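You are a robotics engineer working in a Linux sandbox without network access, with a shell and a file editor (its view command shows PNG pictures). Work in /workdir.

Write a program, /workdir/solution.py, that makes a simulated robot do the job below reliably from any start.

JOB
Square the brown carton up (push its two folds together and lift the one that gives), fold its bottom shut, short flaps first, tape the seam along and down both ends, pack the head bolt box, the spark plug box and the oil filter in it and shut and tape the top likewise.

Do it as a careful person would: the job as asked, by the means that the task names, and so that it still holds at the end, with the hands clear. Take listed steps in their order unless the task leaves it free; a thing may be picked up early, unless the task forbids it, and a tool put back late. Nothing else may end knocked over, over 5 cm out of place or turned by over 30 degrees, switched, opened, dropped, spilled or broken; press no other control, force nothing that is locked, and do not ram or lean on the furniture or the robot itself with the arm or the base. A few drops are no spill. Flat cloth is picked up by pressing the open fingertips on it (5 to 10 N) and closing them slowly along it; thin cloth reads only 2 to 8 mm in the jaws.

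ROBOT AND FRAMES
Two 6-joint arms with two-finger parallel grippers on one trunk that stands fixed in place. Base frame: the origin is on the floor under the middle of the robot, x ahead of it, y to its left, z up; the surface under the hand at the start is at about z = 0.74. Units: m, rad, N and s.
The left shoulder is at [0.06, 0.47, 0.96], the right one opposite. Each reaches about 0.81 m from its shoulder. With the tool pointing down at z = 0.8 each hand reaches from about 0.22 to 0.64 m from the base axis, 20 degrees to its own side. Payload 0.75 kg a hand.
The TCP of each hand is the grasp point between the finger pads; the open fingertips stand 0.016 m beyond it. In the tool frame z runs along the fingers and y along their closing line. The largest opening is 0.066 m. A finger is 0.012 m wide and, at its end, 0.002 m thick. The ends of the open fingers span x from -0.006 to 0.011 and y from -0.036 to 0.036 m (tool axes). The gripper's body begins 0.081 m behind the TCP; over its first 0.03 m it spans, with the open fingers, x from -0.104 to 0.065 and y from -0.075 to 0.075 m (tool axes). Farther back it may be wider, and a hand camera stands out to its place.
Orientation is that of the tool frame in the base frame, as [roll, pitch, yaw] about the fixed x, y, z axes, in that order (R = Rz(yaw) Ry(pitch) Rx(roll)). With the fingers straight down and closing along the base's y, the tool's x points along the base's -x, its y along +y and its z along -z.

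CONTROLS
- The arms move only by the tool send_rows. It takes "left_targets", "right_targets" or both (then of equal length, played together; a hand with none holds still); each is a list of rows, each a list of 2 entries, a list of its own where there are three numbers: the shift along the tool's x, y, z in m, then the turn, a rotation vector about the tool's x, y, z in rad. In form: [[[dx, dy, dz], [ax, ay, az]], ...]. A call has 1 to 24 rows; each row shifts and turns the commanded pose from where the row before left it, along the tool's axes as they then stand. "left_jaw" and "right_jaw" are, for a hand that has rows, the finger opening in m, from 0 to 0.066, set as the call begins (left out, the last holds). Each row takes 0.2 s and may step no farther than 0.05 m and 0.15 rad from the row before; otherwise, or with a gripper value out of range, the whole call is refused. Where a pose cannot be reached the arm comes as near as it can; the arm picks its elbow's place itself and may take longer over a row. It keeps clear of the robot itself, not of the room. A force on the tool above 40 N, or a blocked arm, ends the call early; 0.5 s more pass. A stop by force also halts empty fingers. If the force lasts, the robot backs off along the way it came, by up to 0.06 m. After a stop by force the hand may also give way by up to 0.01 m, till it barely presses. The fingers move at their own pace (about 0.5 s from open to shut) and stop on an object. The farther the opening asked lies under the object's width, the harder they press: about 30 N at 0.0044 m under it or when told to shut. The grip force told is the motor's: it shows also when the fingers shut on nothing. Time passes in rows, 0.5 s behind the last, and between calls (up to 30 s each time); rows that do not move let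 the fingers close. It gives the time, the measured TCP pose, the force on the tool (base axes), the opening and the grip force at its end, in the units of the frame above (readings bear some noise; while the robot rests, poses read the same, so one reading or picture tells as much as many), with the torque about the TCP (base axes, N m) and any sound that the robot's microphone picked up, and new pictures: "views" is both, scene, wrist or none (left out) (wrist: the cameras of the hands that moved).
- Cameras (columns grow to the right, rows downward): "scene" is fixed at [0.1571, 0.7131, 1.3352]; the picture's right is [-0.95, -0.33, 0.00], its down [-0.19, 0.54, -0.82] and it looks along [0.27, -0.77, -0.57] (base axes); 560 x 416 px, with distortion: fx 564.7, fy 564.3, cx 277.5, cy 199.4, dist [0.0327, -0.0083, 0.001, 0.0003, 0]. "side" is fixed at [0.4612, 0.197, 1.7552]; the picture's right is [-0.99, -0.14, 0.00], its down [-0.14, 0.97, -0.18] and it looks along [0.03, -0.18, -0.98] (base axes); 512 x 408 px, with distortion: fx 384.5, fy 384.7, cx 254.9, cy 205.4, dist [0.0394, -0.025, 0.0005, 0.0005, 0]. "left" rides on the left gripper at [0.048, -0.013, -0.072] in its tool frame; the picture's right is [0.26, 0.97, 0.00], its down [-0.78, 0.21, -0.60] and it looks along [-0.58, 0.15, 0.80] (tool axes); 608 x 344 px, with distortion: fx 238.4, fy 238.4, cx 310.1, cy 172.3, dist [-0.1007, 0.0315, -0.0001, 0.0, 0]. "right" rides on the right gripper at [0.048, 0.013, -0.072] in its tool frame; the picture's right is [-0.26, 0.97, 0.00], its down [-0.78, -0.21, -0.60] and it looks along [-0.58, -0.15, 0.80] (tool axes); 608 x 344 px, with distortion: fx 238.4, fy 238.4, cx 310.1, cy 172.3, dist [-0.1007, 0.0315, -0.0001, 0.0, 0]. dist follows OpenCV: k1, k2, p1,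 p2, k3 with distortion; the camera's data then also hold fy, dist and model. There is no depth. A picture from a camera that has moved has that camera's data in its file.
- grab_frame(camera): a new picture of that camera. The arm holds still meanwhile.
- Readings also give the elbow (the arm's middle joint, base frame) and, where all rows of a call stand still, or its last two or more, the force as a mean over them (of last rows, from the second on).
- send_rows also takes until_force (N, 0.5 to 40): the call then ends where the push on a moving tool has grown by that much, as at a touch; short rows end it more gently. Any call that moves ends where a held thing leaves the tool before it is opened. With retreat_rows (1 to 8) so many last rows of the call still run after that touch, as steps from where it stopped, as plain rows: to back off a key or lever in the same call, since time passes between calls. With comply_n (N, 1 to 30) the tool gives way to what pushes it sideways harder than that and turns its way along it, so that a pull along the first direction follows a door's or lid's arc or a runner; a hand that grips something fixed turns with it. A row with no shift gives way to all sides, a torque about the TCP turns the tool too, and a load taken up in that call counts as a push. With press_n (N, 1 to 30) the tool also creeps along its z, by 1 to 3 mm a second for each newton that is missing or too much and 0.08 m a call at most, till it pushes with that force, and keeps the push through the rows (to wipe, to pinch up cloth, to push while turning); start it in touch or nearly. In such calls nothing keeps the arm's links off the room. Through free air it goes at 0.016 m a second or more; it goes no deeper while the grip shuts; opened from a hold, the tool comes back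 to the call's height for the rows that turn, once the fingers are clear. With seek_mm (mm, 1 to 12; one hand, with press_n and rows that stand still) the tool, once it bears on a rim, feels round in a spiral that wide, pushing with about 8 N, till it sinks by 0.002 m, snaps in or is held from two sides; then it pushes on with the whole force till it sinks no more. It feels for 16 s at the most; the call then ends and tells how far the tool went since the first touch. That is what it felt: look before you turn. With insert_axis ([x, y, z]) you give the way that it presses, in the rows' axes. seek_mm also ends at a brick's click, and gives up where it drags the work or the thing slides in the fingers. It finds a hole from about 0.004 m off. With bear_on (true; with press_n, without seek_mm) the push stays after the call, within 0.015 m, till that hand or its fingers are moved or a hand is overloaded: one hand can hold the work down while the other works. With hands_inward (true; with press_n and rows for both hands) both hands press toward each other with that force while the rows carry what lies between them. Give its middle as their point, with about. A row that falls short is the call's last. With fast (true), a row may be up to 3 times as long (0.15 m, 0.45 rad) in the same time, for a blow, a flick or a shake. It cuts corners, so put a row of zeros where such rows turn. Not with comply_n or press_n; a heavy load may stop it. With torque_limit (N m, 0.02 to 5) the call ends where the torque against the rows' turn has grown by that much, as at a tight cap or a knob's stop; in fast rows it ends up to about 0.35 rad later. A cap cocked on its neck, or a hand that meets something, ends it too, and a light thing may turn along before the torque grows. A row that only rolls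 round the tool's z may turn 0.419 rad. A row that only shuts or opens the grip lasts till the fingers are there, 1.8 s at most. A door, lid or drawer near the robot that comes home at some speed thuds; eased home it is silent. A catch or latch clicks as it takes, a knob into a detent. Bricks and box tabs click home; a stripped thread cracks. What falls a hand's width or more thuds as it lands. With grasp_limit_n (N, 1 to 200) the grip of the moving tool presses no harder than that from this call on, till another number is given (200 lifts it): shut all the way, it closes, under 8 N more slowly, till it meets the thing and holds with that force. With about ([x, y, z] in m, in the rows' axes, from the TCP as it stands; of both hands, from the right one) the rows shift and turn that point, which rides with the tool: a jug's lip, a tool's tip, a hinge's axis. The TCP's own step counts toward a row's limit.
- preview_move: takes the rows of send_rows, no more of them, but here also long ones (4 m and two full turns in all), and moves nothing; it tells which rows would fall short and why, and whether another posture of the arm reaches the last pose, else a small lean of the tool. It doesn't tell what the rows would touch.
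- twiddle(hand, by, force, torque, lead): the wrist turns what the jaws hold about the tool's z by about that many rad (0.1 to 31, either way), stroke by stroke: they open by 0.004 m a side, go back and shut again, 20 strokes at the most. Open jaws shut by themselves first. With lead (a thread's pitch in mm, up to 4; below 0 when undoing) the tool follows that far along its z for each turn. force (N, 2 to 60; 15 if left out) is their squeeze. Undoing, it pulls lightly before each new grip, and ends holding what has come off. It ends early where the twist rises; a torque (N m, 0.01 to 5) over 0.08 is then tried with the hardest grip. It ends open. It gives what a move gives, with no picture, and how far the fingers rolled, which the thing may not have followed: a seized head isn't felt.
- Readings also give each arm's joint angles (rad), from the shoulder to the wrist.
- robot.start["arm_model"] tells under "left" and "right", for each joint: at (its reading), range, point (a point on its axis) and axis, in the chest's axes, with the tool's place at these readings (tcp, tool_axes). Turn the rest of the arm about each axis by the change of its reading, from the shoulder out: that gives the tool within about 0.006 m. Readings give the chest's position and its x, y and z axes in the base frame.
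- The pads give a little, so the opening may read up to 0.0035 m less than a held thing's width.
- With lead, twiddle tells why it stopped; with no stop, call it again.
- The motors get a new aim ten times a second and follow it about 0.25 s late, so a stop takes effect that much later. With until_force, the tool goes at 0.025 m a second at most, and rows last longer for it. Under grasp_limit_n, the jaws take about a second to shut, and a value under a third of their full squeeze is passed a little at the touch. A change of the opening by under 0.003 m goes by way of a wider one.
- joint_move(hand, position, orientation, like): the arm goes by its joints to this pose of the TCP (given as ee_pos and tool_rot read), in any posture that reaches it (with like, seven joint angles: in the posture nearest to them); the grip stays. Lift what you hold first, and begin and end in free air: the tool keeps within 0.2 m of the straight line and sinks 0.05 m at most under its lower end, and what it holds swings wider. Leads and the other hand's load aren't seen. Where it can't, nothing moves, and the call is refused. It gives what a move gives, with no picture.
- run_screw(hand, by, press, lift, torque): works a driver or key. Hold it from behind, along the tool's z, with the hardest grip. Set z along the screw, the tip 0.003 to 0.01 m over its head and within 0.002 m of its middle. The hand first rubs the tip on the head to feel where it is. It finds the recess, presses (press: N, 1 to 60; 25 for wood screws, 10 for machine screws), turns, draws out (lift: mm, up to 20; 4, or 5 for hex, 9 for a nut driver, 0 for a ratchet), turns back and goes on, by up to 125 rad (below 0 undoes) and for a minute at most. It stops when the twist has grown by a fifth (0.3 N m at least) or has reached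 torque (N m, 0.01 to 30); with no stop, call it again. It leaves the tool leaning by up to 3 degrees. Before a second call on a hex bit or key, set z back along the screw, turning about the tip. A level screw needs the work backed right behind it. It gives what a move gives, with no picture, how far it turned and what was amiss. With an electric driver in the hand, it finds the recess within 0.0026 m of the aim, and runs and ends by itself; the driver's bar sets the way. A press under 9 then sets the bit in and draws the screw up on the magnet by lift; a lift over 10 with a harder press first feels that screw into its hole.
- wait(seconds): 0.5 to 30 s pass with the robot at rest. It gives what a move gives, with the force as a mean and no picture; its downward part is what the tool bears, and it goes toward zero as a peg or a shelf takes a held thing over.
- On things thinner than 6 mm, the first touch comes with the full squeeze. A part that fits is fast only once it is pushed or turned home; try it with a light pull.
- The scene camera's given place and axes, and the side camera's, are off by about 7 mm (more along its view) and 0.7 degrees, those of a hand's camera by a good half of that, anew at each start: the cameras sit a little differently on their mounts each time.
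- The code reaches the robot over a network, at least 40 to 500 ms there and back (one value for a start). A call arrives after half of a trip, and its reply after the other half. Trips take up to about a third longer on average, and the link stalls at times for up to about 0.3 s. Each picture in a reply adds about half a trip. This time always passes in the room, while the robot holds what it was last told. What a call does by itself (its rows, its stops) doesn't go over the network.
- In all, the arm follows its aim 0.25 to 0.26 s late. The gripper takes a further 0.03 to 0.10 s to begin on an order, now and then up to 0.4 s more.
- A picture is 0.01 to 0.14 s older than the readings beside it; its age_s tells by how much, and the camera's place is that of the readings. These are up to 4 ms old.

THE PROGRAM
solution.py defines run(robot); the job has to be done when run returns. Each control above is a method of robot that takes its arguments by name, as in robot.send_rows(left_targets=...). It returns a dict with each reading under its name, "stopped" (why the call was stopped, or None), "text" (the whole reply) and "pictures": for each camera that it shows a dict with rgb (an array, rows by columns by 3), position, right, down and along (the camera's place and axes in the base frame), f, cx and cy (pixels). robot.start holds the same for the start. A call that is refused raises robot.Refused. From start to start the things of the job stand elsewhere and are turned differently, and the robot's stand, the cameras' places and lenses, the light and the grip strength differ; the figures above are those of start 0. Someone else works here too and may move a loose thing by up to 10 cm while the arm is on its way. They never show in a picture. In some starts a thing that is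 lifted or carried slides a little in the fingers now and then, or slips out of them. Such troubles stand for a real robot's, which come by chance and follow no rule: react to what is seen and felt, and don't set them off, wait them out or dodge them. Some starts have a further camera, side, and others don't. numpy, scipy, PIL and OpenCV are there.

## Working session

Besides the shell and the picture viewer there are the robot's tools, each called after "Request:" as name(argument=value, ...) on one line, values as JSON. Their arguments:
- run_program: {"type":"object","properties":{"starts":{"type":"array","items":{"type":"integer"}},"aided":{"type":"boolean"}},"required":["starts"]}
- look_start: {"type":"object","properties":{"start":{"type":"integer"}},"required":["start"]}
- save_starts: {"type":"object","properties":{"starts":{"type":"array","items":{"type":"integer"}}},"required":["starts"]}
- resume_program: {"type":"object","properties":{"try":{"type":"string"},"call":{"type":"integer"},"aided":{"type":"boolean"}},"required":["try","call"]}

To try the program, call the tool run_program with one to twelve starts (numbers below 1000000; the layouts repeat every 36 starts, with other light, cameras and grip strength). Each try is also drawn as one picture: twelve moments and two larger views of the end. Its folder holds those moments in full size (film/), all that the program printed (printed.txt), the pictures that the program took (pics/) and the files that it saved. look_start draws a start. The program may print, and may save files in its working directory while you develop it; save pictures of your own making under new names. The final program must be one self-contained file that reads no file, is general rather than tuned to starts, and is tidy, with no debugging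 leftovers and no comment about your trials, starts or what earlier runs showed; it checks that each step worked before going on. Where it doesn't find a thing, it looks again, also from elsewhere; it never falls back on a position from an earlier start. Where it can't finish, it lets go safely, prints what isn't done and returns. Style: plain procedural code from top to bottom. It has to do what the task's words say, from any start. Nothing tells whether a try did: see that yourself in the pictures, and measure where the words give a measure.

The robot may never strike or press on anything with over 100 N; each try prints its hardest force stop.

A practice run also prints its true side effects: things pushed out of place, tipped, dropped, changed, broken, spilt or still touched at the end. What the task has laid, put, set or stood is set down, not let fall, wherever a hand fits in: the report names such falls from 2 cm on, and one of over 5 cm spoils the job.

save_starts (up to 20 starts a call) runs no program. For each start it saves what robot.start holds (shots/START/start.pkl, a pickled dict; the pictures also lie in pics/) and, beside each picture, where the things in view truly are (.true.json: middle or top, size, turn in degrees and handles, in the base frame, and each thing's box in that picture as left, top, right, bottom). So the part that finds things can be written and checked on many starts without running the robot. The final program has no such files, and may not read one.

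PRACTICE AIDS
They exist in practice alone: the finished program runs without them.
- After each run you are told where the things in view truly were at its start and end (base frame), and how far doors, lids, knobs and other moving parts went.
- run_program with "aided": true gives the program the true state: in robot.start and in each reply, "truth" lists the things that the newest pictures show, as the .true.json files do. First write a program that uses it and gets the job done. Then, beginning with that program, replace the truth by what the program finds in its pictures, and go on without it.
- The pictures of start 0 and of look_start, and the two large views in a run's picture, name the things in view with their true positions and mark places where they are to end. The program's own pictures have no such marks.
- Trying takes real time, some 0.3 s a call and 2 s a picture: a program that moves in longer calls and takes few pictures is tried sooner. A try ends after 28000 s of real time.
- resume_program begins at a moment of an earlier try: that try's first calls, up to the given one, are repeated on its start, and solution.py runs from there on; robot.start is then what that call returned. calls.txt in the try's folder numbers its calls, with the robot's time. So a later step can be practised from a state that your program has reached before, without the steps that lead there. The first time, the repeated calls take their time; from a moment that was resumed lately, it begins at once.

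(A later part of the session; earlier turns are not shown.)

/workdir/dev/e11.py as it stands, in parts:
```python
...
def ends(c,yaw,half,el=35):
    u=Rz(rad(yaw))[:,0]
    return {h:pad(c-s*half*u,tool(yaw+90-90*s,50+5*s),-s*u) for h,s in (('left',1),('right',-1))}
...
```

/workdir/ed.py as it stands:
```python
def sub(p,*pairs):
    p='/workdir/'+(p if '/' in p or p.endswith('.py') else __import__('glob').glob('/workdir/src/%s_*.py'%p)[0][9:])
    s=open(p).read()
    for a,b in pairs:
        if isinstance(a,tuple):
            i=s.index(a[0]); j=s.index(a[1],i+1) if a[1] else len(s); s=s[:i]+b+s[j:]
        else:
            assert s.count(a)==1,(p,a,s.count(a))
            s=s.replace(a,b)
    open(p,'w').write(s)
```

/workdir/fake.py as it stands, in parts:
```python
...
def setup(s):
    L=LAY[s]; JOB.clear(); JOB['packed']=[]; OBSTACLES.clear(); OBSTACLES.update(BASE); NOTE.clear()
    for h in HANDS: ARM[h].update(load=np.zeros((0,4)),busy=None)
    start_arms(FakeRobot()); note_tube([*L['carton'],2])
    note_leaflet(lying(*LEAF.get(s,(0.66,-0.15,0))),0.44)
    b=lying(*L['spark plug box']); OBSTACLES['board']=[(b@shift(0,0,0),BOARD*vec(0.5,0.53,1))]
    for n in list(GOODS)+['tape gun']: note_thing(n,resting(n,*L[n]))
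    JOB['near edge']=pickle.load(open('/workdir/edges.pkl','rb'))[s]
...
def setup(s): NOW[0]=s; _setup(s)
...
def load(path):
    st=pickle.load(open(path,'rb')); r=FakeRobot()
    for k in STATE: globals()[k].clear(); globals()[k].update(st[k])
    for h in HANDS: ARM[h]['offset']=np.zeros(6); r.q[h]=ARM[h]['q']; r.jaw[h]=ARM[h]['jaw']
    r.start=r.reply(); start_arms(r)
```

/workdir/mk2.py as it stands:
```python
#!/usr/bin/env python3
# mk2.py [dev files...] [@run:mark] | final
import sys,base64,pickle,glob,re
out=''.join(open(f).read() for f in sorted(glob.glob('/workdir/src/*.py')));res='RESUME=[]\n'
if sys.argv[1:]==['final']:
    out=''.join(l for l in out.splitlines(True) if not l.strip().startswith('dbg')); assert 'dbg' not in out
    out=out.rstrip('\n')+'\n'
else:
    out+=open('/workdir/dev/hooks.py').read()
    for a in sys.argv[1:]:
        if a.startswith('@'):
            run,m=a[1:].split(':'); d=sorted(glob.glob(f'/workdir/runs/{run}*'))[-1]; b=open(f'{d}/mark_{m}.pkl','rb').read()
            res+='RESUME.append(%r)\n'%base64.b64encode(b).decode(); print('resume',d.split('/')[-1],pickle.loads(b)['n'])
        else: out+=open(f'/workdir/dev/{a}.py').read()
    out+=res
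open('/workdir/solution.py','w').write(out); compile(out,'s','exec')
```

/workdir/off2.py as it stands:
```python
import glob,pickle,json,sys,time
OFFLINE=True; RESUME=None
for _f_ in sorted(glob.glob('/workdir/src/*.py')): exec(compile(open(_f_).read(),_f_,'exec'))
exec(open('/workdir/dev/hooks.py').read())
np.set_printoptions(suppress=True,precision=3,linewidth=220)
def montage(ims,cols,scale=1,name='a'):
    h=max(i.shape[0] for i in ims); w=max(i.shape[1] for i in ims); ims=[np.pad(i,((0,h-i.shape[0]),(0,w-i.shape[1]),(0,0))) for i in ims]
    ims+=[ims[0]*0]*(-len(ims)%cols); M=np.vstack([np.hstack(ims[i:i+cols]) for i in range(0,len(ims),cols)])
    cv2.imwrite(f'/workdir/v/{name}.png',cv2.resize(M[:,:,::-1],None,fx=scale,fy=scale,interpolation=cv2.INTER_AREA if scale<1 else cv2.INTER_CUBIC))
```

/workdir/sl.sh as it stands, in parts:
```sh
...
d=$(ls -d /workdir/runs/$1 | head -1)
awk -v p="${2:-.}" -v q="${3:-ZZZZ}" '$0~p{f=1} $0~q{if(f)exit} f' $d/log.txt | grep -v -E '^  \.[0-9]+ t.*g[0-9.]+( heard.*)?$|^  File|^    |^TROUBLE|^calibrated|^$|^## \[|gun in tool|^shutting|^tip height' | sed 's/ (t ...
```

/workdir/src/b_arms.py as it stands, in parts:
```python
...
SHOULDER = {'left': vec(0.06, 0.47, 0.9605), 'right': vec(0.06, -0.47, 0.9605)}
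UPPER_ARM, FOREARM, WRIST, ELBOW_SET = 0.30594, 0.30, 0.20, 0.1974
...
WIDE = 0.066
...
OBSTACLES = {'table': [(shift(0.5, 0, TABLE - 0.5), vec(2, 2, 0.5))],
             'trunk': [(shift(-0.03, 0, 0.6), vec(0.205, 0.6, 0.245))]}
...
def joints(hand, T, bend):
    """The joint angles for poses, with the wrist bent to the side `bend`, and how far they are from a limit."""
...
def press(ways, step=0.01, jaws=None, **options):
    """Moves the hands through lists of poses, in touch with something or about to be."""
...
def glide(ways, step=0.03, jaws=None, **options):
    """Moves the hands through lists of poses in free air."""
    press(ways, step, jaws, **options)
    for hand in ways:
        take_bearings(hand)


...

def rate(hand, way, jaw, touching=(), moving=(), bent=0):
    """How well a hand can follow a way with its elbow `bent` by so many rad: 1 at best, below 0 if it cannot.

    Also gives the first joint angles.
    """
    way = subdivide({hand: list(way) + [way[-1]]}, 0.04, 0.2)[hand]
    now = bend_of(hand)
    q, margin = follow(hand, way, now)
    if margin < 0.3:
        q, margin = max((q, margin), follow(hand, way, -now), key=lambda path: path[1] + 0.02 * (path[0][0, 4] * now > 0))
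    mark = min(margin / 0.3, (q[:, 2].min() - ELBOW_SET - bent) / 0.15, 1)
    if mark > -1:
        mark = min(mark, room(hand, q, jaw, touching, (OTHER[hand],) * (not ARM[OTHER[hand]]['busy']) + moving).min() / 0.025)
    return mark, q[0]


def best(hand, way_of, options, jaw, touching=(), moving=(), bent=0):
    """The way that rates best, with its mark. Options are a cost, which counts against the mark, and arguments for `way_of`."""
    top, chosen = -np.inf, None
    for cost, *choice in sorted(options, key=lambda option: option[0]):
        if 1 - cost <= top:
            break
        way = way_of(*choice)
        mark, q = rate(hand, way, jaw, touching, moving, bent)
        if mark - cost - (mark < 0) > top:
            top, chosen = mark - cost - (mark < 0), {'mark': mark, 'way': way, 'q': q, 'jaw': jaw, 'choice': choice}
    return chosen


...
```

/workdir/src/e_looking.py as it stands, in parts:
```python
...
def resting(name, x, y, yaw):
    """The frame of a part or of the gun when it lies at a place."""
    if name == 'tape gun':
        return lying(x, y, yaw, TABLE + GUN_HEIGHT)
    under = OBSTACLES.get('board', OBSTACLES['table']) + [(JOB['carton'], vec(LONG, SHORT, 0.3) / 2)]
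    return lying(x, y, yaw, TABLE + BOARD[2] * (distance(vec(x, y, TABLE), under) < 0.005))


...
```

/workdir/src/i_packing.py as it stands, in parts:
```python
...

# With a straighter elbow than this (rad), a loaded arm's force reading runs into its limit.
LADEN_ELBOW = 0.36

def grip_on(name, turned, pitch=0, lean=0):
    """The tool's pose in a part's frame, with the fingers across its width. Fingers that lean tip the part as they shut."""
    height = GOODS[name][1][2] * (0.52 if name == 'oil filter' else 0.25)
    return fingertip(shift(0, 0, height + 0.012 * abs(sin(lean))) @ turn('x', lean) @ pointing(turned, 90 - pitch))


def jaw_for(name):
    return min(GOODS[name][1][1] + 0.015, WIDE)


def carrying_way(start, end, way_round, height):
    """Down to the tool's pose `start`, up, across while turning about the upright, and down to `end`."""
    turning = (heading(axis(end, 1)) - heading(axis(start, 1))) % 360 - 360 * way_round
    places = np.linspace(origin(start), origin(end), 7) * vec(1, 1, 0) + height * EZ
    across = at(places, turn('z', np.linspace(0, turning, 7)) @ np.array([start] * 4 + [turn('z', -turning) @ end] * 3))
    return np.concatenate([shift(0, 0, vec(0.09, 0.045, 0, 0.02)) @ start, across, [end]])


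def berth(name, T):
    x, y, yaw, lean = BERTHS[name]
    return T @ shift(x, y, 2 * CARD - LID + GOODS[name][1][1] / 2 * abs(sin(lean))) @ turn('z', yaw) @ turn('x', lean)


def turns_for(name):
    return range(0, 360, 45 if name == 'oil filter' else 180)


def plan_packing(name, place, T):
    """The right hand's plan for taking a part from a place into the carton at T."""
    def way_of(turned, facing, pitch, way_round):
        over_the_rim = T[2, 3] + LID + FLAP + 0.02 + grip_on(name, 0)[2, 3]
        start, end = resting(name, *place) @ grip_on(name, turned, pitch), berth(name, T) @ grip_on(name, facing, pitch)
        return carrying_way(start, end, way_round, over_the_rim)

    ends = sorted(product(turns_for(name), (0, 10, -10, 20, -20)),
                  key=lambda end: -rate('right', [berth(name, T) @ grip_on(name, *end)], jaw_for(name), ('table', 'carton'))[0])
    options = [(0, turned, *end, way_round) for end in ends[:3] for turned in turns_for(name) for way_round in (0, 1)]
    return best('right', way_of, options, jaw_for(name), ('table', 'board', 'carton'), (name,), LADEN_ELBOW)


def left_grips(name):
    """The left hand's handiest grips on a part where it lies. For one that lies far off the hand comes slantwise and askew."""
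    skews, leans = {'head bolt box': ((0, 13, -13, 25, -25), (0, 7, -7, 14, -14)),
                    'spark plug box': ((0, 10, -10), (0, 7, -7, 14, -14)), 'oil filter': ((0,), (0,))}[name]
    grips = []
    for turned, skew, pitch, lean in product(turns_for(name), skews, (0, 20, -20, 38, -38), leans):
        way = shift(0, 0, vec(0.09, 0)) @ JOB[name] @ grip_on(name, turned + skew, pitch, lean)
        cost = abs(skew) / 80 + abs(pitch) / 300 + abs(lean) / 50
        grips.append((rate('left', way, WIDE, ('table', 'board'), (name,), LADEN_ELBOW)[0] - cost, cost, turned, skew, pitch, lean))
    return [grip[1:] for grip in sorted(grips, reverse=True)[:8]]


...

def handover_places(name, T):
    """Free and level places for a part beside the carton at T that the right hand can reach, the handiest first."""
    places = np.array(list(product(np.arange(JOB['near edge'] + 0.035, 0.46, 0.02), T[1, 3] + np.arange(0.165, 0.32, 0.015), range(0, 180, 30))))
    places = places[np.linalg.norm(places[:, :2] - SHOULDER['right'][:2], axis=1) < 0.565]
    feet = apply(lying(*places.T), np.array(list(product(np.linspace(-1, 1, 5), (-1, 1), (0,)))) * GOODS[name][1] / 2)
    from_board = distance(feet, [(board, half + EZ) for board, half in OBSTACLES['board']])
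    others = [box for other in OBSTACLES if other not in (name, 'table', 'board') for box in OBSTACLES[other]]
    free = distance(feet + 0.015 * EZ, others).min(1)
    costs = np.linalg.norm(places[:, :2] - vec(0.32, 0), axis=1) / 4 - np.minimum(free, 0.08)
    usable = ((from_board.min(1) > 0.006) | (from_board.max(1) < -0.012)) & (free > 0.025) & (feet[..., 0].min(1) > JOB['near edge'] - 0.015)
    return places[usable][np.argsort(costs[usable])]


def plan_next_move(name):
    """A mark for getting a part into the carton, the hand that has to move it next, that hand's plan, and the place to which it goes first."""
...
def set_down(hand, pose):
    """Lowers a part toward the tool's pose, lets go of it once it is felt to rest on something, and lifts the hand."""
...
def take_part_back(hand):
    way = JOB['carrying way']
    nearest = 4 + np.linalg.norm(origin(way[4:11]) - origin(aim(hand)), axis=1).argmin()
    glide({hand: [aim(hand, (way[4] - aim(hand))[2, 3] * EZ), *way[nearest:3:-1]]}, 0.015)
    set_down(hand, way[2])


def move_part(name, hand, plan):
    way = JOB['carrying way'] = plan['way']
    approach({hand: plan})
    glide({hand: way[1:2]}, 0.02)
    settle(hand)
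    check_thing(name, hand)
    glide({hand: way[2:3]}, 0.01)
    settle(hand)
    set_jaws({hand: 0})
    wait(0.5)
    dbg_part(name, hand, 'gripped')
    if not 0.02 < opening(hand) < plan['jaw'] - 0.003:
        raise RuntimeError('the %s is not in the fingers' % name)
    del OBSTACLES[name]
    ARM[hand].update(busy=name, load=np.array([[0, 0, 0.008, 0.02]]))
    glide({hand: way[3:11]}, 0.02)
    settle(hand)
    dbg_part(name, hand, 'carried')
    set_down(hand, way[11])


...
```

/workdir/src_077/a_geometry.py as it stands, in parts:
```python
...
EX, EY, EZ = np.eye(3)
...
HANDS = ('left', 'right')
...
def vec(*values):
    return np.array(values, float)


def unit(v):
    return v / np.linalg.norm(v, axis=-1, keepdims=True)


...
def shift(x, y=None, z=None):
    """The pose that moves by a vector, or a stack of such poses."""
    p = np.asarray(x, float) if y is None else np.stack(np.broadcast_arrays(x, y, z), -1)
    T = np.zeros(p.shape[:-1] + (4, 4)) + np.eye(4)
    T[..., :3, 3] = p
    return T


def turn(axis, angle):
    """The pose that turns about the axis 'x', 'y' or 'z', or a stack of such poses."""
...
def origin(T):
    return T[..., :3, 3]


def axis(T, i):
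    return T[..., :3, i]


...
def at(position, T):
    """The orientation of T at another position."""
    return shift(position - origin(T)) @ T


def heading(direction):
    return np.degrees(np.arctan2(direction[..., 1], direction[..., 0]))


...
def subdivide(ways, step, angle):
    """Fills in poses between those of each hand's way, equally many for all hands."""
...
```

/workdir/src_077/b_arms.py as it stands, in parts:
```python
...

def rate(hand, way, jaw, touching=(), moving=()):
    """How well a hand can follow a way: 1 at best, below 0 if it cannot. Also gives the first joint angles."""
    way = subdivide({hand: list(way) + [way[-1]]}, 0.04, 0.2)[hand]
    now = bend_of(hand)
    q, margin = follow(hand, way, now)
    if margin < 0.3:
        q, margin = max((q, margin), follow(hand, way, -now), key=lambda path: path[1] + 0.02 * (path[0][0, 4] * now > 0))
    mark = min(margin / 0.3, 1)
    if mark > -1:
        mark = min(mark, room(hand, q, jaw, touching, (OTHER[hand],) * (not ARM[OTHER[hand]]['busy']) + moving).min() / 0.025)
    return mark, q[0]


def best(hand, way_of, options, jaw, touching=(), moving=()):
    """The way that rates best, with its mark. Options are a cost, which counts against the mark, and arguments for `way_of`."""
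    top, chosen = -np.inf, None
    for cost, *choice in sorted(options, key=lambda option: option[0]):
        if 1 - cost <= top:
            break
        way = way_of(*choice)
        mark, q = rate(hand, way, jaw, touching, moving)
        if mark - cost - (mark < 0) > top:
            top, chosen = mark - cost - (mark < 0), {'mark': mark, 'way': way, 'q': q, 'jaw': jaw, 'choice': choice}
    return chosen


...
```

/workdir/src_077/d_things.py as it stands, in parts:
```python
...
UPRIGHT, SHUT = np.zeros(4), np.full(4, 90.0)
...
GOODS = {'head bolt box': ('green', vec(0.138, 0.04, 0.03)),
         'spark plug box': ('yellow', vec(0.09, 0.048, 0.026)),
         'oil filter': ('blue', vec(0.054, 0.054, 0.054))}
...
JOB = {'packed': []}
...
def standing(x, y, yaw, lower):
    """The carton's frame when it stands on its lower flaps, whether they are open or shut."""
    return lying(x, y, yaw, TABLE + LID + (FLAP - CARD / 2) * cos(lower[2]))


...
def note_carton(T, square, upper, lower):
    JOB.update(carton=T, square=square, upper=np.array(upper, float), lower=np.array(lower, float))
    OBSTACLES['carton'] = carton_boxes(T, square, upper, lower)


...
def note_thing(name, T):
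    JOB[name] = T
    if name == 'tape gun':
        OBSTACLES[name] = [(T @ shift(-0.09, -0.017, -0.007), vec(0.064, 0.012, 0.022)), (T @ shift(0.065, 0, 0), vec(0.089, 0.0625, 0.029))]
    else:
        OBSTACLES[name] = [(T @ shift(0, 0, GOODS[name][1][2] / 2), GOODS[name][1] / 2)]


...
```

```bash
cd /workdir; grep -v -E '^  File|^    ' runs/079_start3/log.txt | sed 's/ (the readings.*//; s/  */ /g; s/ doubt \[[^]]*\]//; s/ [bflr]B=[-0-9]*//g' | cut -c1-210 | head -90
```

```text
place None 1.12 0
approach {right:(1 (0.03 60 0)) left:(1 (20 60))}
 .343 t649 r [ 0.456 -0.093 1.008] e[ 1 0 -2] r[0 0 0] F[-10 -8 -3] g39.8
 .344 t653 l [0.494 0.07 1.179] e[-2 -1 0] r[0 0 0] F[-6 9 0] g0.0
 .346 t656 l [0.524 0.1 1.156] e[ 1 -2 -16] r[1 1 0] F[-8 10 -3] g0.0
 .347 t661 l [ 0.324 -0.081 0.976] e[ 2 0 -6] r[1 0 0] F[ 2 -3 4] g0.0
CHECK [ 0.02 0.355 -0.715] share 0.7482
 .351 t663 r [ 0.456 -0.093 0.959] e[1 1 0] r[0 0 0] F[3 1 4] g39.8 l [ 0.323 -0.083 0.914] e[ 1 -1 2] r[0 0 1] F[ 2 -3 4] g0.0
 .352 t665 r [ 0.456 -0.092 0.9 ] e[1 1 1] r[0 0 0] F[3 1 4] g39.8
 .353 t666 r [ 0.456 -0.092 0.899] e[ 0 0 -1] r[0 0 0] F[4 2 7] g2.4
 .354 t667 r [ 0.458 -0.092 0.899] e[3 1 5] r[1 0 0] F[11 3 14] g2.4
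## steadied (0.446 -0.049 0.792) -75 89 bT=0 bw=92 fT=0 lT=0 lw=87 rT=0 rw=87
 .356 t670 l [ 0.259 -0.099 0.91 ] e[11 2 10] r[-1 -1 0] F[ 10 -12 3] g0.0
 .356 t670 l [ 0.259 -0.099 0.91 ] e[11 2 10] r[-1 -1 0] F[ 10 -12 3] g0.0 r [ 0.457 -0.092 0.899] e[2 1 6] r[1 0 0] F[ 6 2 13] g2.4
## spreading (0.446 -0.049 0.792) -75 90 bT=-42 bw=92 fT=0 lT=0 lw=87 rT=0 rw=87
 .358 t672 l [ 0.237 -0.107 0.848] e[-1 -3 6] r[ 0 -1 0] F[-2 0 8] g0.0
 .359 t673 l [ 0.237 -0.107 0.847] e[ 0 -3 6] r[ 0 -1 0] F[-2 1 8] g0.0
 .360 t674 l [ 0.238 -0.107 0.845] e[ 0 -2 3] r[-1 0 0] F[ 0 -3 8] g0.0
 .361 t675 l [ 0.237 -0.105 0.842] e[ 0 -1 0] r[0 0 0] F[ 0 -8 7] g0.0
 .361 t675 l [ 0.237 -0.105 0.842] e[0 0 0] r[0 0 0] F[ 0 -8 7] g0.0 r [ 0.457 -0.092 0.899] e[1 1 6] r[ 1 0 -1] F[ 4 1 11] g2.4
## spread (0.446 -0.049 0.792) -75 90 bT=-111 bw=92 fT=0 lT=0 lw=87 rT=0 rw=87
 .364 t699 l [ 0.251 -0.099 0.96 ] e[ 3 2 -10] r[1 1 1] F[-1 0 -5] g0.0
 .365 t701 r [ 0.456 -0.093 0.899] e[1 1 5] r[1 0 0] F[-6 -4 0] g40.5
 .366 t704 r [ 0.454 -0.095 1.008] e[-1 -2 -1] r[0 0 0] F[ 0 0 -6] g40.5
 .367 t706 l [0.372 0.013 1.042] e[1 1 2] r[-1 0 0] F[ 2 -3 -4] g66.0
 .369 t708 r [ 0.443 -0.205 1.013] e[0 0 5] r[0 0 0] F[-1 1 -4] g66.0
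CARTON [ 0.373 -0.073 -75.459 92.366 -0.292 2.563 -69.269 0.314] share 0.9773 fits 2
## (0.446 -0.049 0.792) -75 90 bT=-70 bw=92 fT=0 lT=0 lw=87 rT=0 rw=87
place [ 0.41 -0.21 -90. ] 0.6845 33
approach {left:(0.8827 (30 0)) right:(0.9383 (30 0))}
 .372 t729 r [ 0.413 -0.231 0.876] e[-1 2 -2] r[0 0 0] F[2 1 3] g66.0
 .373 t734 l [0.497 0.201 0.967] e[-4 0 0] r[0 0 0] F[ 9 -8 -2] g66.0
 .375 t737 l [0.487 0.176 0.975] e[ 0 1 -11] r[1 1 0] F[ 8 -7 -2] g66.0
 .376 t741 l [0.331 0.087 0.878] e[ 0 -1 0] r[0 0 0] F[-4 4 4] g66.0
 .377 t742 l [0.334 0.075 0.805] e[ 0 0 -3] r[0 0 0] F[-5 5 6] g66.0 r [ 0.411 -0.22 0.809] e[0 1 1] r[0 0 0] F[-8 -3 5] g66.0
CHECK [-1.541 0.174 1.411] share 0.6456
 .381 t744 l [0.338 0.06 0.808] e[0 0 0] r[0 0 0] F[-5 8 5] g66.0 r [ 0.409 -0.206 0.809] e[ 2 -1 1] r[0 0 0] F[ 9 2 -8] g66.0
 .382 t745 l [0.345 0.052 0.808] e[3 7 0] r[0 0 1] F[-12 24 12] g66.0 r [ 0.405 -0.2 0.807] e[ 2 -9 -1] r[0 0 0] F[ 0 -16 10] g66.0
gripped 0.006053 0.009516
 .383 t749 l [ 0.416 -0.078 0.811] e[ 6 10 -8] r[1 0 1] F[-8 18 4] g66.0 r [ 0.409 -0.337 0.819] e[-1 -5 0] r[0 0 0] F[ 7 -8 -8] g66.0
## carried (0.49 -0.204 0.799) -91 90 bT=-70 bw=92 fT=0 lT=0 lw=87 rT=0 rw=87
 .385 t750 l [ 0.416 -0.08 0.81 ] e[ 6 8 -6] r[1 0 1] F[-7 18 7] g66.0 r [ 0.409 -0.339 0.814] e[-1 -7 -2] r[0 0 0] F[-8 -9 4] g66.0
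 .386 t751 l [ 0.417 -0.081 0.81 ] e[ 7 7 -2] r[0 0 1] F[-6 16 8] g66.0 r [ 0.409 -0.34 0.809] e[-1 -8 -3] r[0 0 0] F[ -8 -11 4] g66.0
 .387 t752 l [ 0.418 -0.082 0.809] e[8 6 2] r[0 0 1] F[-11 24 12] g66.0 r [ 0.409 -0.34 0.808] e[-1 -8 0] r[0 0 0] F[-11 -12 12] g66.0
## set 0 (0.491 -0.208 0.792) -91 90 bT=-70 bw=92 fT=0 lT=0 lw=87 rT=0 rw=87
 .389 t754 l [ 0.408 -0.059 0.806] e[-2 1 -2] r[0 0 0] F[ 9 -10 -8] g66.0 r [ 0.408 -0.359 0.807] e[-2 2 0] r[1 0 0] F[-7 2 4] g66.0
 .390 t755 l [ 0.41 -0.044 0.854] e[ 0 0 -3] r[0 0 0] F[ 8 -9 -7] g66.0 r [ 0.407 -0.377 0.861] e[-3 -1 3] r[0 0 0] F[ 2 0 -6] g66.0
 .391 t761 l [ 0.481 -0.048 0.975] e[ -5 9 -12] r[2 4 2] F[-16 13 -1] g66.0
 .392 t762 l [ 0.485 -0.057 0.985] e[-1 0 -1] r[0 0 0] F[-16 14 -2] g66.0
 .394 t766 r [ 0.433 -0.346 1.012] e[ 4 -1 -4] r[0 1 0] F[-7 -3 -2] g66.0
CARTON [ 0.413 -0.209 -92.752 94.024 -0.144 -2.023 -69.053 0.371] share 0.9269 fits 2
## (0.491 -0.207 0.792) -92 90 bT=-70 bw=92 fT=0 lT=0 lw=87 rT=0 rw=87
place None 0.7973 0
MARK s5 396 real 961 s cpu 21
 .397 t770 l [0.604 0.236 0.946] e[-1 2 2] r[-1 0 0] F[16 -4 -1] g66.0
THING head bolt box [ 0.623 0.177 -93.326] share 0.8909 true ((0.62 0.177 0.763) -93 0)
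handing 0.1773 [0.335 0.016 0. ]
approach {left:(0.3315 (180 0 -20 7 0 1))}
 .399 t775 l [0.621 0.183 0.858] e[-1 0 -3] r[0 0 0] F[-22 9 -2] g66.0
 .400 t776 l [0.621 0.181 0.817] e[ 0 -1 0] r[0 0 0] F[ 4 -3 4] g66.0
LAST LOOK head bolt box left [-0.81 -4. 1.146] 0.6105
 .402 t778 l [0.623 0.185 0.772] e[2 3 0] r[0 0 0] F[ 6 -2 3] g66.0
 .403 t779 l [0.62 0.181 0.771] e[-1 -2 0] r[0 0 0] F[ 6 -2 -1] g66.0
 .404 t779 l [0.621 0.184 0.772] e[0 1 0] r[0 0 0] F[ 8 -3 -6] g66.0
 .405 t781 l [0.621 0.184 0.772] e[0 0 0] r[0 0 0] F[ 7 -3 0] g40.8
PART head left gripped (0.621 0.177 0.764) -93 0 in tool [ 4. 2. 10.] in carton [-395. 189. -28.] gap 40.8
 .408 t784 l [0.605 0.185 0.78 ] e[265 169 -72] r[ 0 -3 86] F[ 3 -2 -3] g40.8 stopped in row 6 (left hand): the arm was blocked; the commanded pose is now the measured one
TROUBLE Traceback (most recent call last):
RuntimeError: a move was cut short: stopped in row 6 (left hand): the arm was blocked; the commanded pose is now the measured one

 .409 t786 l [0.603 0.19 0.808] e[-18 8 -44] r[4 7 0] F[-20 8 -4] g40.8 stopped in row 7 (left hand): the force on the tool passed its limit at 40 N
TROUBLE Traceback (most recent call last):
RuntimeError: a move was cut short: stopped in row 7 (left hand): the force on the tool passed its limit at 40 N

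 .410 t788 l [0.602 0.191 0.817] e[-20 8 -35] r[4 8 0] F[-20 7 -3] g40.8 stopped in row 5 (left hand): the force on the tool passed its limit at 40 N
TROUBLE Traceback (most recent call last):
RuntimeError: a move was cut short: stopped in row 5 (left hand): the force on the tool passed its limit at 40 N

 .411 t790 l [0.601 0.193 0.813] e[-20 11 -39] r[4 8 0] F[-18 7 -4] g40.8 stopped in row 5 (left hand): the force on the tool passed its limit at 40 N
TROUBLE Traceback (most recent call last):
RuntimeError: a move was cut short: stopped in row 5 (left hand): the force on the tool passed its limit at 40 N

 .412 t791 l [0.619 0.183 0.843] e[-2 1 -9] r[1 1 0] F[ 28 -10 -7] g40.8
 .413 t792 l [0.619 0.184 0.844] e[ -2 1 -13] r[0 1 0] F[ 21 -8 -10] g40.8
 .414 t793 l [0.622 0.183 0.853] e[ 1 0 -4] r[0 0 0] F[ 11 -4 -13] g40.8
 .415 t794 l [0.619 0.183 0.845] e[ -2 0 -12] r[0 1 0] F[-10 4 -3] g40.8 stopped in row 1 (left hand): the force on the tool passed its limit at 40 N
TROUBLE Traceback (most recent call last):
RuntimeError: a move was cut short: stopped in row 1 (left hand): the force on the tool passed its limit at 40 N

 .416 t795 l [0.62 0.184 0.843] e[-1 2 -9] r[0 1 0] F[ 26 -10 -5] g40.8
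```

```bash
cd /workdir && for s in 3 9 4; do echo == $s; awk '/MARK s5/{f=1} f' runs/077_start$s/log.txt | grep -v -E '^  File|^    |^TROUBLE|^Runtime|^$' | sed 's/ (the readings.*//; s/  */ /g; s/ doubt \[[^]]*\]//; s/; the commanded.*//' | cut -c1-150 | sed -n 3,19p; done; tail -12 runs/079_start3/calls.txt | cut -c1-200; ls runs/079_start3
```

```text
== 3
THING head bolt box [ 0.74 0.2 -72.461] share 0 true ((0.62 0.177 0.763) -93 0)
 .394 t761 l [0.666 0.308 0.895] e[ 0 -3 -1] r[-1 0 0] F[17 -3 -2] g66.0
THING head bolt box [ 0.622 0.176 -93.11 ] share 0.6894 true ((0.62 0.177 0.763) -93 0)
handing 0.4895 [ 0.315 0.023 30. ]
approach {left:(0.3089 (0 0 14 0))}
 .396 t765 l [0.619 0.179 0.861] e[ 1 2 -2] r[1 0 0] F[-17 11 0] g55.1
 .397 t766 l [0.616 0.177 0.817] e[-2 0 -2] r[0 0 0] F[ 4 -3 4] g55.1
 .398 t767 l [0.619 0.178 0.818] e[1 1 0] r[0 0 0] F[-22 11 1] g55.1
 .399 t768 l [0.62 0.177 0.819] e[1 0 1] r[0 0 0] F[16 -9 -2] g55.1
 .400 t769 l [0.619 0.175 0.819] e[ 1 -2 1] r[0 0 0] F[ 3 -1 -4] g55.1
LAST LOOK head bolt box left [-1.747 2.187 0.083] 0.831
 .402 t771 l [0.618 0.177 0.771] e[-1 1 -2] r[0 0 0] F[-10 5 5] g55.1
 .403 t772 l [0.617 0.178 0.771] e[-1 1 -2] r[0 0 0] F[-19 11 2] g55.1
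 .404 t773 l [0.62 0.175 0.778] e[ 1 -1 5] r[ 0 -1 0] F[ 18 -10 -4] g55.1
 .405 t774 l [0.618 0.178 0.773] e[0 1 0] r[0 0 0] F[-5 2 3] g55.1
 .406 t775 l [0.618 0.178 0.773] e[0 1 0] r[0 0 0] F[-19 11 4] g42.8
PART head left gripped (0.619 0.177 0.763) -92 1 in tool [-1. -2. 10.] in carton [-394. 136. -29.] gap 42.8
== 9
THING head bolt box [ 0.639 0.115 -166.741] share 0.9717 true ((0.641 0.112 0.763) -167 0)
handing 0.3658 [ 0.384 -0.019 90. ]
approach {left:(0.1658 (180 20 14 1))}
 .457 t829 l [0.634 0.116 0.861] e[ 1 -1 -1] r[0 0 0] F[-20 13 0] g55.1
 .458 t830 l [0.633 0.117 0.818] e[1 0 1] r[ 0 -1 0] F[ 5 -3 4] g55.1
LAST LOOK head bolt box left [-2.084 -0.402 -0.161] 0.6983
 .460 t832 l [0.631 0.118 0.772] e[-1 1 0] r[0 1 0] F[-8 5 5] g55.1
 .461 t834 l [0.632 0.117 0.772] e[ 1 -1 0] r[ 0 -1 0] F[12 -8 12] g41.6
PART head left gripped (0.642 0.115 0.765) -167 5 in tool [-2. -0. 9.] in carton [-321. 241. -27.] gap 41.6
 .464 t836 l [0.626 0.121 0.774] e[241 135 -89] r[-10 10 103] F[ 6 -2 4] g40.7 stopped in row 5 (left hand): the force on the tool passed its limit at
 .465 t838 l [0.612 0.13 0.786] e[-20 13 -76] r[4 7 0] F[-10 7 -4] g40.7 stopped in row 7 (left hand): the arm was blocked
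 .466 t841 l [0.617 0.127 0.836] e[-15 10 -26] r[4 6 0] F[-13 8 -4] g40.7 stopped in row 8 (left hand): the force on the tool passed its limit at 40 N
 .467 t842 l [0.62 0.124 0.818] e[-12 7 -44] r[3 5 0] F[-21 13 -4] g40.7 stopped in row 4 (left hand): the force on the tool passed its limit at 40 N
 .468 t844 l [0.621 0.125 0.816] e[-12 8 -46] r[3 5 0] F[-19 12 -4] g40.7 stopped in row 5 (left hand): the force on the tool passed its limit at 40 N
 .469 t846 l [0.621 0.123 0.815] e[-11 6 -47] r[3 5 0] F[-17 11 -3] g40.7 stopped in row 6 (left hand): the force on the tool passed its limit at 40 N
END 846.2
== 4
THING head bolt box [ 0.6 0.077 -135.461] share 0.9744 true ((0.605 0.078 0.763) -136 0)
handing 0.1892 [ 0.35 0.007 30. ]
approach {left:(-0.01078 (0 0 24 0))}
 .403 t820 l [0.71 0.103 1.031] e[ 1 -1 -3] r[0 0 0] F[-10 6 6] g55.0
 .405 t824 l [0.738 0.171 0.98 ] e[ 0 -1 -28] r[1 2 0] F[-10 7 3] g55.0
 .406 t827 l [0.597 0.082 0.867] e[1 0 0] r[0 0 0] F[-1 2 1] g55.0
 .407 t829 l [0.594 0.081 0.822] e[-1 -1 0] r[ 0 0 -1] F[ 4 -4 4] g55.0
LAST LOOK head bolt box left [-1.801 -1.019 0.096] 0.5879
 .409 t831 l [0.597 0.083 0.777] e[2 1 1] r[0 0 0] F[ 6 -4 4] g55.0
 .410 t832 l [0.596 0.081 0.777] e[1 0 0] r[0 0 0] F[-17 13 3] g54.8
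 .411 t834 l [0.597 0.081 0.778] e[ 0 -1 1] r[0 0 0] F[11 -6 8] g46.4
PART head left gripped (0.604 0.079 0.763) -136 1 in tool [ 0. -4. 15.] in carton [-295. 134. -29.] gap 46.4
 .414 t837 l [0.596 0.079 0.78 ] e[-1 -2 1] r[0 0 0] F[-5 3 4] g65.7
 .415 t838 l [0.588 0.084 0.789] e[ -5 0 -13] r[1 1 0] F[ 15 -11 -6] g65.9
 .416 t839 l [0.589 0.089 0.827] e[0 1 0] r[0 0 0] F[ 17 -13 -4] g65.9
 .417 t842 l [ 0.358 -0.069 1.015] e[-2 0 -4] r[1 0 0] F[ 4 -6 -2] g65.9
 .419 t844 r [ 0.458 -0.264 1.034] e[ 1 1 -6] r[0 1 0] F[-8 -4 -3] g65.9
423 802.7 s send_rows
424 803.6 s send_rows
425 803.7 s grab_frame
426 805.2 s send_rows
427 807.4 s send_rows
428 807.5 s grab_frame
429 812.6 s send_rows
430 813.8 s joint_move
431 815.4 s send_rows
432 820.7 s send_rows
433 826.1 s send_rows
434 826.9 s send_rows
calls.txt
film
film.png
fit_350_check.jpg
fit_371_carton.jpg
fit_380_check.jpg
fit_396_carton.jpg
fit_398_headboltbox.jpg
fit_401_last.jpg
log.txt
mark_s5.pkl
pics
printed.txt
solution.py
views.pkl
```

```bash
cd /workdir && cat > f8.py <<'E'
exec(open('/workdir/fake.py').read())
st=pickle.load(open('runs/079_start3/mark_s5.pkl','rb')); print({h:st['ARM'][h]['offset'].round(3) for h in HANDS})
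load('runs/079_start3/mark_s5.pkl')
n='head bolt box'; note_thing(n,resting(n,0.621,0.18,-93))
g=JOB[n]@grip_on(n,180,-20,7)
for dz in (0,0.04,0.08):
    q,m=joints('left',shift(0,0,dz)@g,1); print(dz,q.round(2),'elbow',q[2]-ELBOW_SET,'read',q[2]-ELBOW_SET-st['ARM']['left']['offset'][2])
E
python3 f8.py; ls runs/*/loads.pkl | wc -l
```

```text
{'left': array([ 0.01 , -0.006,  0.014, -0.023, -0.032, -0.003]), 'right': array([ 0.003, -0.   , -0.007, -0.023,  0.023, -0.006])}
0 [0.38 1.09 0.77 0.33 1.07 1.75] elbow 0.5716682697509243 read 0.5580037323088709
0.04 [0.38 1.03 0.75 0.32 1.14 1.77] elbow 0.5570645762996436 read 0.5434000388575901
0.08 [0.38 0.99 0.7  0.31 1.23 1.8 ] elbow 0.5073101137349789 read 0.49364557629292555
19
```

```bash
cd /workdir && for s in 26 1 23; do echo == $s; awk '/MARK heover/{f=1} /MARK hein/{f=0} f' runs/077_start$s/log.txt | grep -v -E '^  File|^    |^TROUBLE|^Runtime|^$' | sed 's/ (the readings.*//; s/  */ /g; s/ doubt \[[^]]*\]//; s/; the commanded.*//' | cut -c1-130 | grep -A4 -E 'gripped|approach' | grep -v '^--' | cut -c1-110 | sed -n '1p;6,10p'; done
cat > f8.py <<'E'
exec(open('/workdir/fake.py').read())
for s in (0,3,9,11,21):
    setup(s); JOB.pop('tube')
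    note_carton(standing(0.39,-0.23,-90,SHUT),90,[0,0,-65,0],SHUT)
    for n in GOODS:
        m,h,plan,place=plan_next_move(n)
        el=lambda h,p: (joints(h,p['way'],1)[0][:,2]-ELBOW_SET).round(2)
        p2=plan_packing(n,place,JOB['carton'])
        print(s,n[:5],plan['choice'],el(h,plan)[[2,4,10,11]],place,p2['choice'],el('right',p2)[[2,4,5,6,10,11]])
        del OBSTACLES[n]
E
python3 f8.py
```

```text
== 26
approach {right:(0.4922 (0 180 0))}
PART head right gripped (0.315 0.027 0.755) 30 0 in tool [ 5. 1. 10.] in carton [-192. -136. -37.] gap 39.5
 .506 t1080 r [ 0.365 -0.113 0.962] e[-44 114 -3] r[ 10 -9 -66] F[-11 -11 -7] g39.5
 .507 t1084 r [ 0.407 -0.228 0.96 ] e[-2 0 -4] r[ 0 1 -1] F[13 11 -2] g39.5
 .508 t1085 r [ 0.408 -0.228 0.963] e[-1 -1 -1] r[0 0 0] F[ 1 0 -10] g39.5
 .509 t1086 r [ 0.41 -0.227 0.967] e[1 0 3] r[0 0 0] F[-11 -11 -8] g39.5
== 1
approach {right:(0.4963 (0 0 1))}
PART head right gripped (0.32 0.021 0.755) 30 0 in tool [-1. 1. 11.] in carton [-189. -136. -37.] gap 39.5
 .467 t867 r [ 0.383 -0.154 0.959] e[-25 71 -5] r[ 1 1 11] F[11 12 -3] g39.5
 .468 t869 r [ 0.408 -0.225 0.957] e[ 0 1 -7] r[1 1 0] F[12 10 -3] g39.5
 .469 t870 r [ 0.406 -0.225 0.965] e[-2 0 1] r[0 0 0] F[ 0 -1 -10] g39.5
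 .470 t870 r [ 0.409 -0.226 0.966] e[ 1 -1 2] r[0 0 0] F[-10 -8 -7] g39.5
== 23
0 head  [180, 0, 0, -7, 0, 1] [0.85 0.79 0.84 0.9 ] [ 0.329 -0.005  0.   ] [0, 180, 0, 0] [0.96 0.65 0.91 1.09 1.41 1.62]
0 spark [0, 0, 0, -14, 0, 0] [1.21 1.17 0.84 0.9 ] [ 0.329 -0.005  0.   ] [0, 180, 20, 0] [1.17 0.95 1.21 1.4  1.5  1.68]
0 oil f [315, 0, 0, 0, 0, 0] [1.82 1.76 0.81 0.89] [ 0.329 -0.005  0.   ] [0, 0, 20, 1] [1.17 0.89 1.01 1.1  1.33 1.58]
3 head  [0, 0, 20, 7, 0, 0] [0.57 0.5  1.07 1.11] [ 0.333 -0.005  0.   ] [0, 180, 0, 0] [0.95 0.63 0.89 1.09 1.41 1.62]
3 spark [180, 0, -20, -14, 0, 1] [0.63 0.58 0.56 0.63] [ 0.313 -0.005  0.   ] [0, 180, 20, 0] [1.21 0.99 1.24 1.43 1.5  1.68]
3 oil f [315, 0, 0, 0, 0, 0] [1.24 1.17 0.87 0.95] [ 0.313 -0.005  0.   ] [0, 0, 20, 1] [1.21 0.93 1.04 1.13 1.33 1.58]
9 head  [180, -13, 38, 0, 180, 1] [0.65 0.64 1.28 1.28] [ 0.387 -0.02  90.   ] [0, 180, 0, 0] [0.82 0.43 0.77 0.99 1.41 1.62]
9 spark [180, 10, 38, -7, 0, 1] [0.7  0.7  1.02 1.02] [ 0.387 -0.02   0.   ] [0, 180, 20, 0] [1.1  0.87 1.14 1.34 1.5  1.68]
9 oil f [180, 0, 20, 0, 0, 1] [1.07 1.01 0.78 0.86] [ 0.387 -0.02   0.   ] [0, 0, 20, 1] [1.1  0.8  0.93 1.04 1.33 1.58]
11 head  [180, 0, 0, 0, 0, 1] [0.72 0.65 0.59 0.67] [ 0.355 -0.02   0.   ] [0, 180, 0, 0] [0.95 0.64 0.89 1.08 1.41 1.62]
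11 spark [180, 0, 0, -14, 180, 1] [0.83 0.78 0.91 0.97] [  0.335   0.01  120.   ] [0, 180, 20, 1] [1.08 0.83 1.05 1.22 1.5  1.68]
11 oil f [315, 0, 0, 0, 0, 0] [1.16 1.09 0.78 0.87] [ 0.335 -0.005 90.   ] [0, 0, 20, 1] [1.32 1.06 1.23 1.34 1.33 1.58]
21 head  [0, 0, 0, -7, 0, 0] [1.07 1.01 1.09 1.14] [ 0.308  0.025 90.   ] [0, 180, 0, 0] [0.84 0.46 0.82 1.05 1.41 1.62]
21 spark [180, 0, 0, -14, 180, 0] [0.75 0.68 1.07 1.12] [ 0.288  0.01  90.   ] [0, 180, 20, 0] [1.39 1.18 1.31 1.42 1.5  1.68]
21 oil f [225, 0, 38, 0, 0, 0] [0.88 0.85 1.32 1.34] [0.308 0.01  0.   ] [0, 0, 20, 1] [1.14 0.84 0.98 1.09 1.33 1.58]
```

```bash
cd /workdir && python3 - <<'E'
exec(open('/workdir/ed.py').read())
sub('i',
(("# With a straighter elbow","def grip_on"),'''# How far a loaded wrist may be from its shoulder. With a straighter elbow the force reading runs into its limit.
LADEN_REACH = 0.567


'''),
(("def carrying_way","def berth"),'''def excess(hand, T):
    """By what level step the tool is too far from the shoulder to bear a load."""
    d = origin(T) - WRIST * axis(T, 2) - SHOULDER[hand]
    level = d * vec(1, 1, 0)
    return unit(level) * np.maximum(np.linalg.norm(level, axis=-1) - np.sqrt(LADEN_REACH ** 2 - d[..., 2] ** 2), 0)[..., None]


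def carrying_way(hand, start, end, way_round, height):
    """Down to the tool's pose `start`, along the table if that is far off, up, across while turning, and down to `end`."""
    turning = (heading(axis(end, 1)) - heading(axis(start, 1))) % 360 - 360 * way_round
    places = np.linspace(origin(start), origin(end), 7) * vec(1, 1, 0) + height * EZ
    across = at(places, turn('z', np.linspace(0, turning, 7)) @ np.array([start] * 4 + [turn('z', -turning) @ end] * 3))
    laden = np.concatenate([[start], across])
    return np.concatenate([shift(0, 0, vec(0.09, 0.045, 0)) @ start, shift(-excess(hand, laden)) @ laden, [end]])


'''),
("return carrying_way(start, end, way_round, over_the_rim)","return carrying_way('right', start, end, way_round, over_the_rim)"),
("""    options = [(0, turned, *end, way_round) for end in ends[:3] for turned in turns_for(name) for way_round in (0, 1)]
    return best('right', way_of, options, jaw_for(name), ('table', 'board', 'carton'), (name,), LADEN_ELBOW)""",
"""    options = [(0, turned, *end, way_round) for end in ends[:3] for turned in turns_for(name) for way_round in (0, 1)]
    return best('right', way_of, options, jaw_for(name), ('table', 'board', 'carton'), (name,))"""),
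(("        cost = abs(skew) / 80","def handover_places"),'''        cost = abs(skew) / 80 + abs(pitch) / 300 + abs(lean) / 40 + np.linalg.norm(excess('left', way[1])) / 0.12
        grips.append((cost + 1 - rate('left', way, WIDE, ('table', 'board'), (name,))[0], turned, skew, pitch, lean))
    return sorted(grips)[:8]


def plan_bringing(name, place, grips):
    """The left hand's plan for taking a part to another place on the table. On the way it may nudge the other parts."""
    def poses(turned, skew, pitch, lean, round_end):
        return JOB[name] @ grip_on(name, turned + skew, pitch, lean), resting(name, *place) @ grip_on(name, round_end, pitch)

    def way_of(way_round, *choice):
        start, end = poses(*choice)
        return carrying_way('left', start, end, way_round, max(start[2, 3], end[2, 3]) + 0.08)

    options = [(cost + np.linalg.norm(excess('left', poses(*grip, round_end)[1])) / 0.03, way_round, *grip, round_end)
               for cost, *grip in grips for round_end in (0, 180) for way_round in (0, 1)]
    plan = best('left', way_of, options, WIDE, ('table', 'board', *GOODS), (name,))
    plan['mark'] = min(plan['mark'], 1 - np.linalg.norm(excess('left', plan['way'][-1])) / 0.02)
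    return plan


'''),
("    set_down(hand, way[2])\n","    set_down(hand, way[3])\n"),
("    glide({hand: way[3:11]}, 0.02)\n","    press({hand: way[3:4]}, 0.003)\n    glide({hand: way[4:11]}, 0.015)\n"),
)
sub('b',
(("def rate(hand","    way = subdivide({hand: list(way) + [way[-1]]}"),'''def rate(hand, way, jaw, touching=(), moving=()):
    """How well a hand can follow a way: 1 at best, below 0 if it cannot. Also gives the first joint angles."""
'''),
("    mark = min(margin / 0.3, (q[:, 2].min() - ELBOW_SET - bent) / 0.15, 1)\n","    mark = min(margin / 0.3, 1)\n"),
("def best(hand, way_of, options, jaw, touching=(), moving=(), bent=0):","def best(hand, way_of, options, jaw, touching=(), moving=()):"),
("rate(hand, way, jaw, touching, moving, bent)","rate(hand, way, jaw, touching, moving)"))
E
./mk2.py; cat > f8.py <<'E'
exec(open('/workdir/fake.py').read())
for s in (0,3,4,5,9,11,21,28):
    setup(s); JOB.pop('tube')
    note_carton(standing(0.39,-0.23,-90,SHUT),90,[0,0,-65,0],SHUT)
    for n in GOODS:
        m,h,plan,place=plan_next_move(n)
        el=lambda h,p: (joints(h,p['way'],1)[0][:,2]-ELBOW_SET).round(2)
        p2=plan_packing(n,place,JOB['carton'])
        print(s,n[:5],'%.2f'%plan['mark'],plan['choice'],'drag %d'%(1000*np.linalg.norm(origin(plan['way'][3]-plan['way'][2]))),el(h,plan)[[2,4,10,11]],place,'%.2f'%p2['mark'],p2['choice'],el('right',p2)[[2,4]])
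        del OBSTACLES[n]
E
python3 f8.py
```

```text
0 head  0.99 [1, 180, 0, 0, 0, 0] drag 0 [1.04 0.99 0.84 0.9 ] [ 0.329 -0.005  0.   ] 0.20 [0, 180, 0, 0] [0.96 0.72]
0 spark 0.99 [0, 0, 0, 0, -14, 0] drag 0 [1.21 1.17 0.84 0.9 ] [ 0.329 -0.005  0.   ] 0.28 [0, 180, 20, 0] [1.17 0.95]
0 oil f 1.00 [0, 0, 0, 0, 0, 0] drag 0 [1.82 1.76 0.81 0.89] [ 0.329 -0.005  0.   ] 0.26 [0, 0, 20, 1] [1.17 0.89]
3 head  0.49 [0, 0, 25, 20, 0, 0] drag 10 [0.61 0.72 1.07 1.11] [ 0.333 -0.005  0.   ] 0.20 [0, 180, 0, 0] [0.95 0.72]
3 spark 0.83 [0, 0, 0, 0, 0, 0] drag 0 [0.78 0.72 0.9  0.96] [ 0.313 -0.005  0.   ] 0.28 [0, 180, 20, 0] [1.21 0.99]
3 oil f 1.00 [0, 0, 0, 0, 0, 0] drag 0 [1.24 1.17 0.87 0.95] [ 0.313 -0.005  0.   ] 0.26 [0, 0, 20, 1] [1.21 0.93]
4 head  0.32 [1, 0, -25, -20, 14, 180] drag 16 [0.54 0.72 1.   1.04] [ 0.36  -0.005  0.   ] 0.20 [0, 180, 0, 0] [0.84 0.72]
4 spark 0.40 [1, 180, 0, 20, 0, 0] drag 15 [0.56 0.72 1.06 1.09] [ 0.34  -0.005  0.   ] 0.28 [0, 180, 20, 0] [1.15 0.92]
4 oil f 1.00 [0, 0, 0, 0, 0, 0] drag 0 [1.1  1.02 0.76 0.85] [ 0.34  -0.005 90.   ] 0.26 [0, 0, 20, 1] [1.31 1.04]
5 head  1.00 [1, 0, 0, 20, 0, 0] drag 0 [1.03 1.   1.   1.04] [ 0.359 -0.005  0.   ] 0.20 [0, 180, 0, 0] [0.84 0.72]
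5 spark 1.00 [1, 0, 0, 20, -14, 0] drag 0 [0.94 0.9  1.05 1.09] [ 0.339 -0.005  0.   ] 0.28 [0, 180, 20, 0] [1.15 0.92]
5 oil f 0.95 [1, 315, 0, 38, 0, 180] drag 0 [0.93 0.9  1.48 1.51] [ 0.339 -0.005 90.   ] 0.26 [0, 0, 20, 1] [1.31 1.04]
9 head  0.58 [1, 180, -25, 38, 0, 180] drag 0 [0.78 0.78 1.28 1.28] [ 0.387 -0.02  90.   ] 0.20 [0, 180, 0, 0] [0.82 0.72]
9 spark 0.67 [1, 180, 10, 38, 0, 0] drag 0 [0.84 0.84 1.02 1.02] [ 0.387 -0.02   0.   ] 0.28 [0, 180, 20, 0] [1.1  0.87]
9 oil f 0.72 [0, 90, 0, 20, 0, 0] drag 0 [0.91 0.84 0.78 0.86] [ 0.387 -0.02   0.   ] 0.26 [0, 0, 20, 1] [1.1 0.8]
11 head  0.72 [0, 0, 0, 20, 0, 0] drag 0 [1.17 1.14 0.92 0.96] [ 0.355 -0.02   0.   ] 0.20 [0, 180, 0, 0] [0.95 0.72]
11 spark 0.74 [1, 180, 0, 0, -14, 180] drag 0 [0.83 0.78 0.91 0.97] [  0.335   0.01  120.   ] 0.28 [0, 180, 20, 1] [1.08 0.83]
11 oil f 1.00 [0, 0, 0, 0, 0, 0] drag 0 [1.16 1.09 0.78 0.87] [ 0.335 -0.005 90.   ] 0.26 [0, 0, 20, 1] [1.32 1.06]
21 head  1.00 [0, 180, 0, 0, 0, 0] drag 0 [0.92 0.87 1.23 1.28] [ 0.288  0.04  90.   ] 0.20 [0, 180, 0, 0] [0.8  0.72]
21 spark 1.00 [0, 180, 0, 20, -14, 180] drag 0 [1.03 1.   1.44 1.47] [ 0.288  0.01  90.   ] 0.28 [0, 180, 20, 0] [1.39 1.18]
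21 oil f 0.27 [0, 225, 0, 38, 0, 0] drag 0 [0.88 0.85 1.32 1.34] [0.308 0.01  0.   ] 0.26 [0, 0, 20, 1] [1.14 0.84]
28 head  0.57 [0, 180, 0, 38, 0, 0] drag 0 [0.77 0.77 1.17 1.18] [ 0.357 -0.005  0.   ] 0.20 [0, 180, 0, 0] [0.85 0.72]
28 spark 0.92 [0, 180, 10, 38, 0, 0] drag 0 [1.   0.99 1.21 1.21] [ 0.337 -0.005  0.   ] 0.28 [0, 180, 20, 0] [1.16 0.93]
28 oil f 1.00 [1, 135, 0, 20, 0, 180] drag 0 [0.86 0.8  1.22 1.27] [ 0.337 -0.005 90.   ] 0.26 [0, 0, 20, 1] [1.32 1.05]
```

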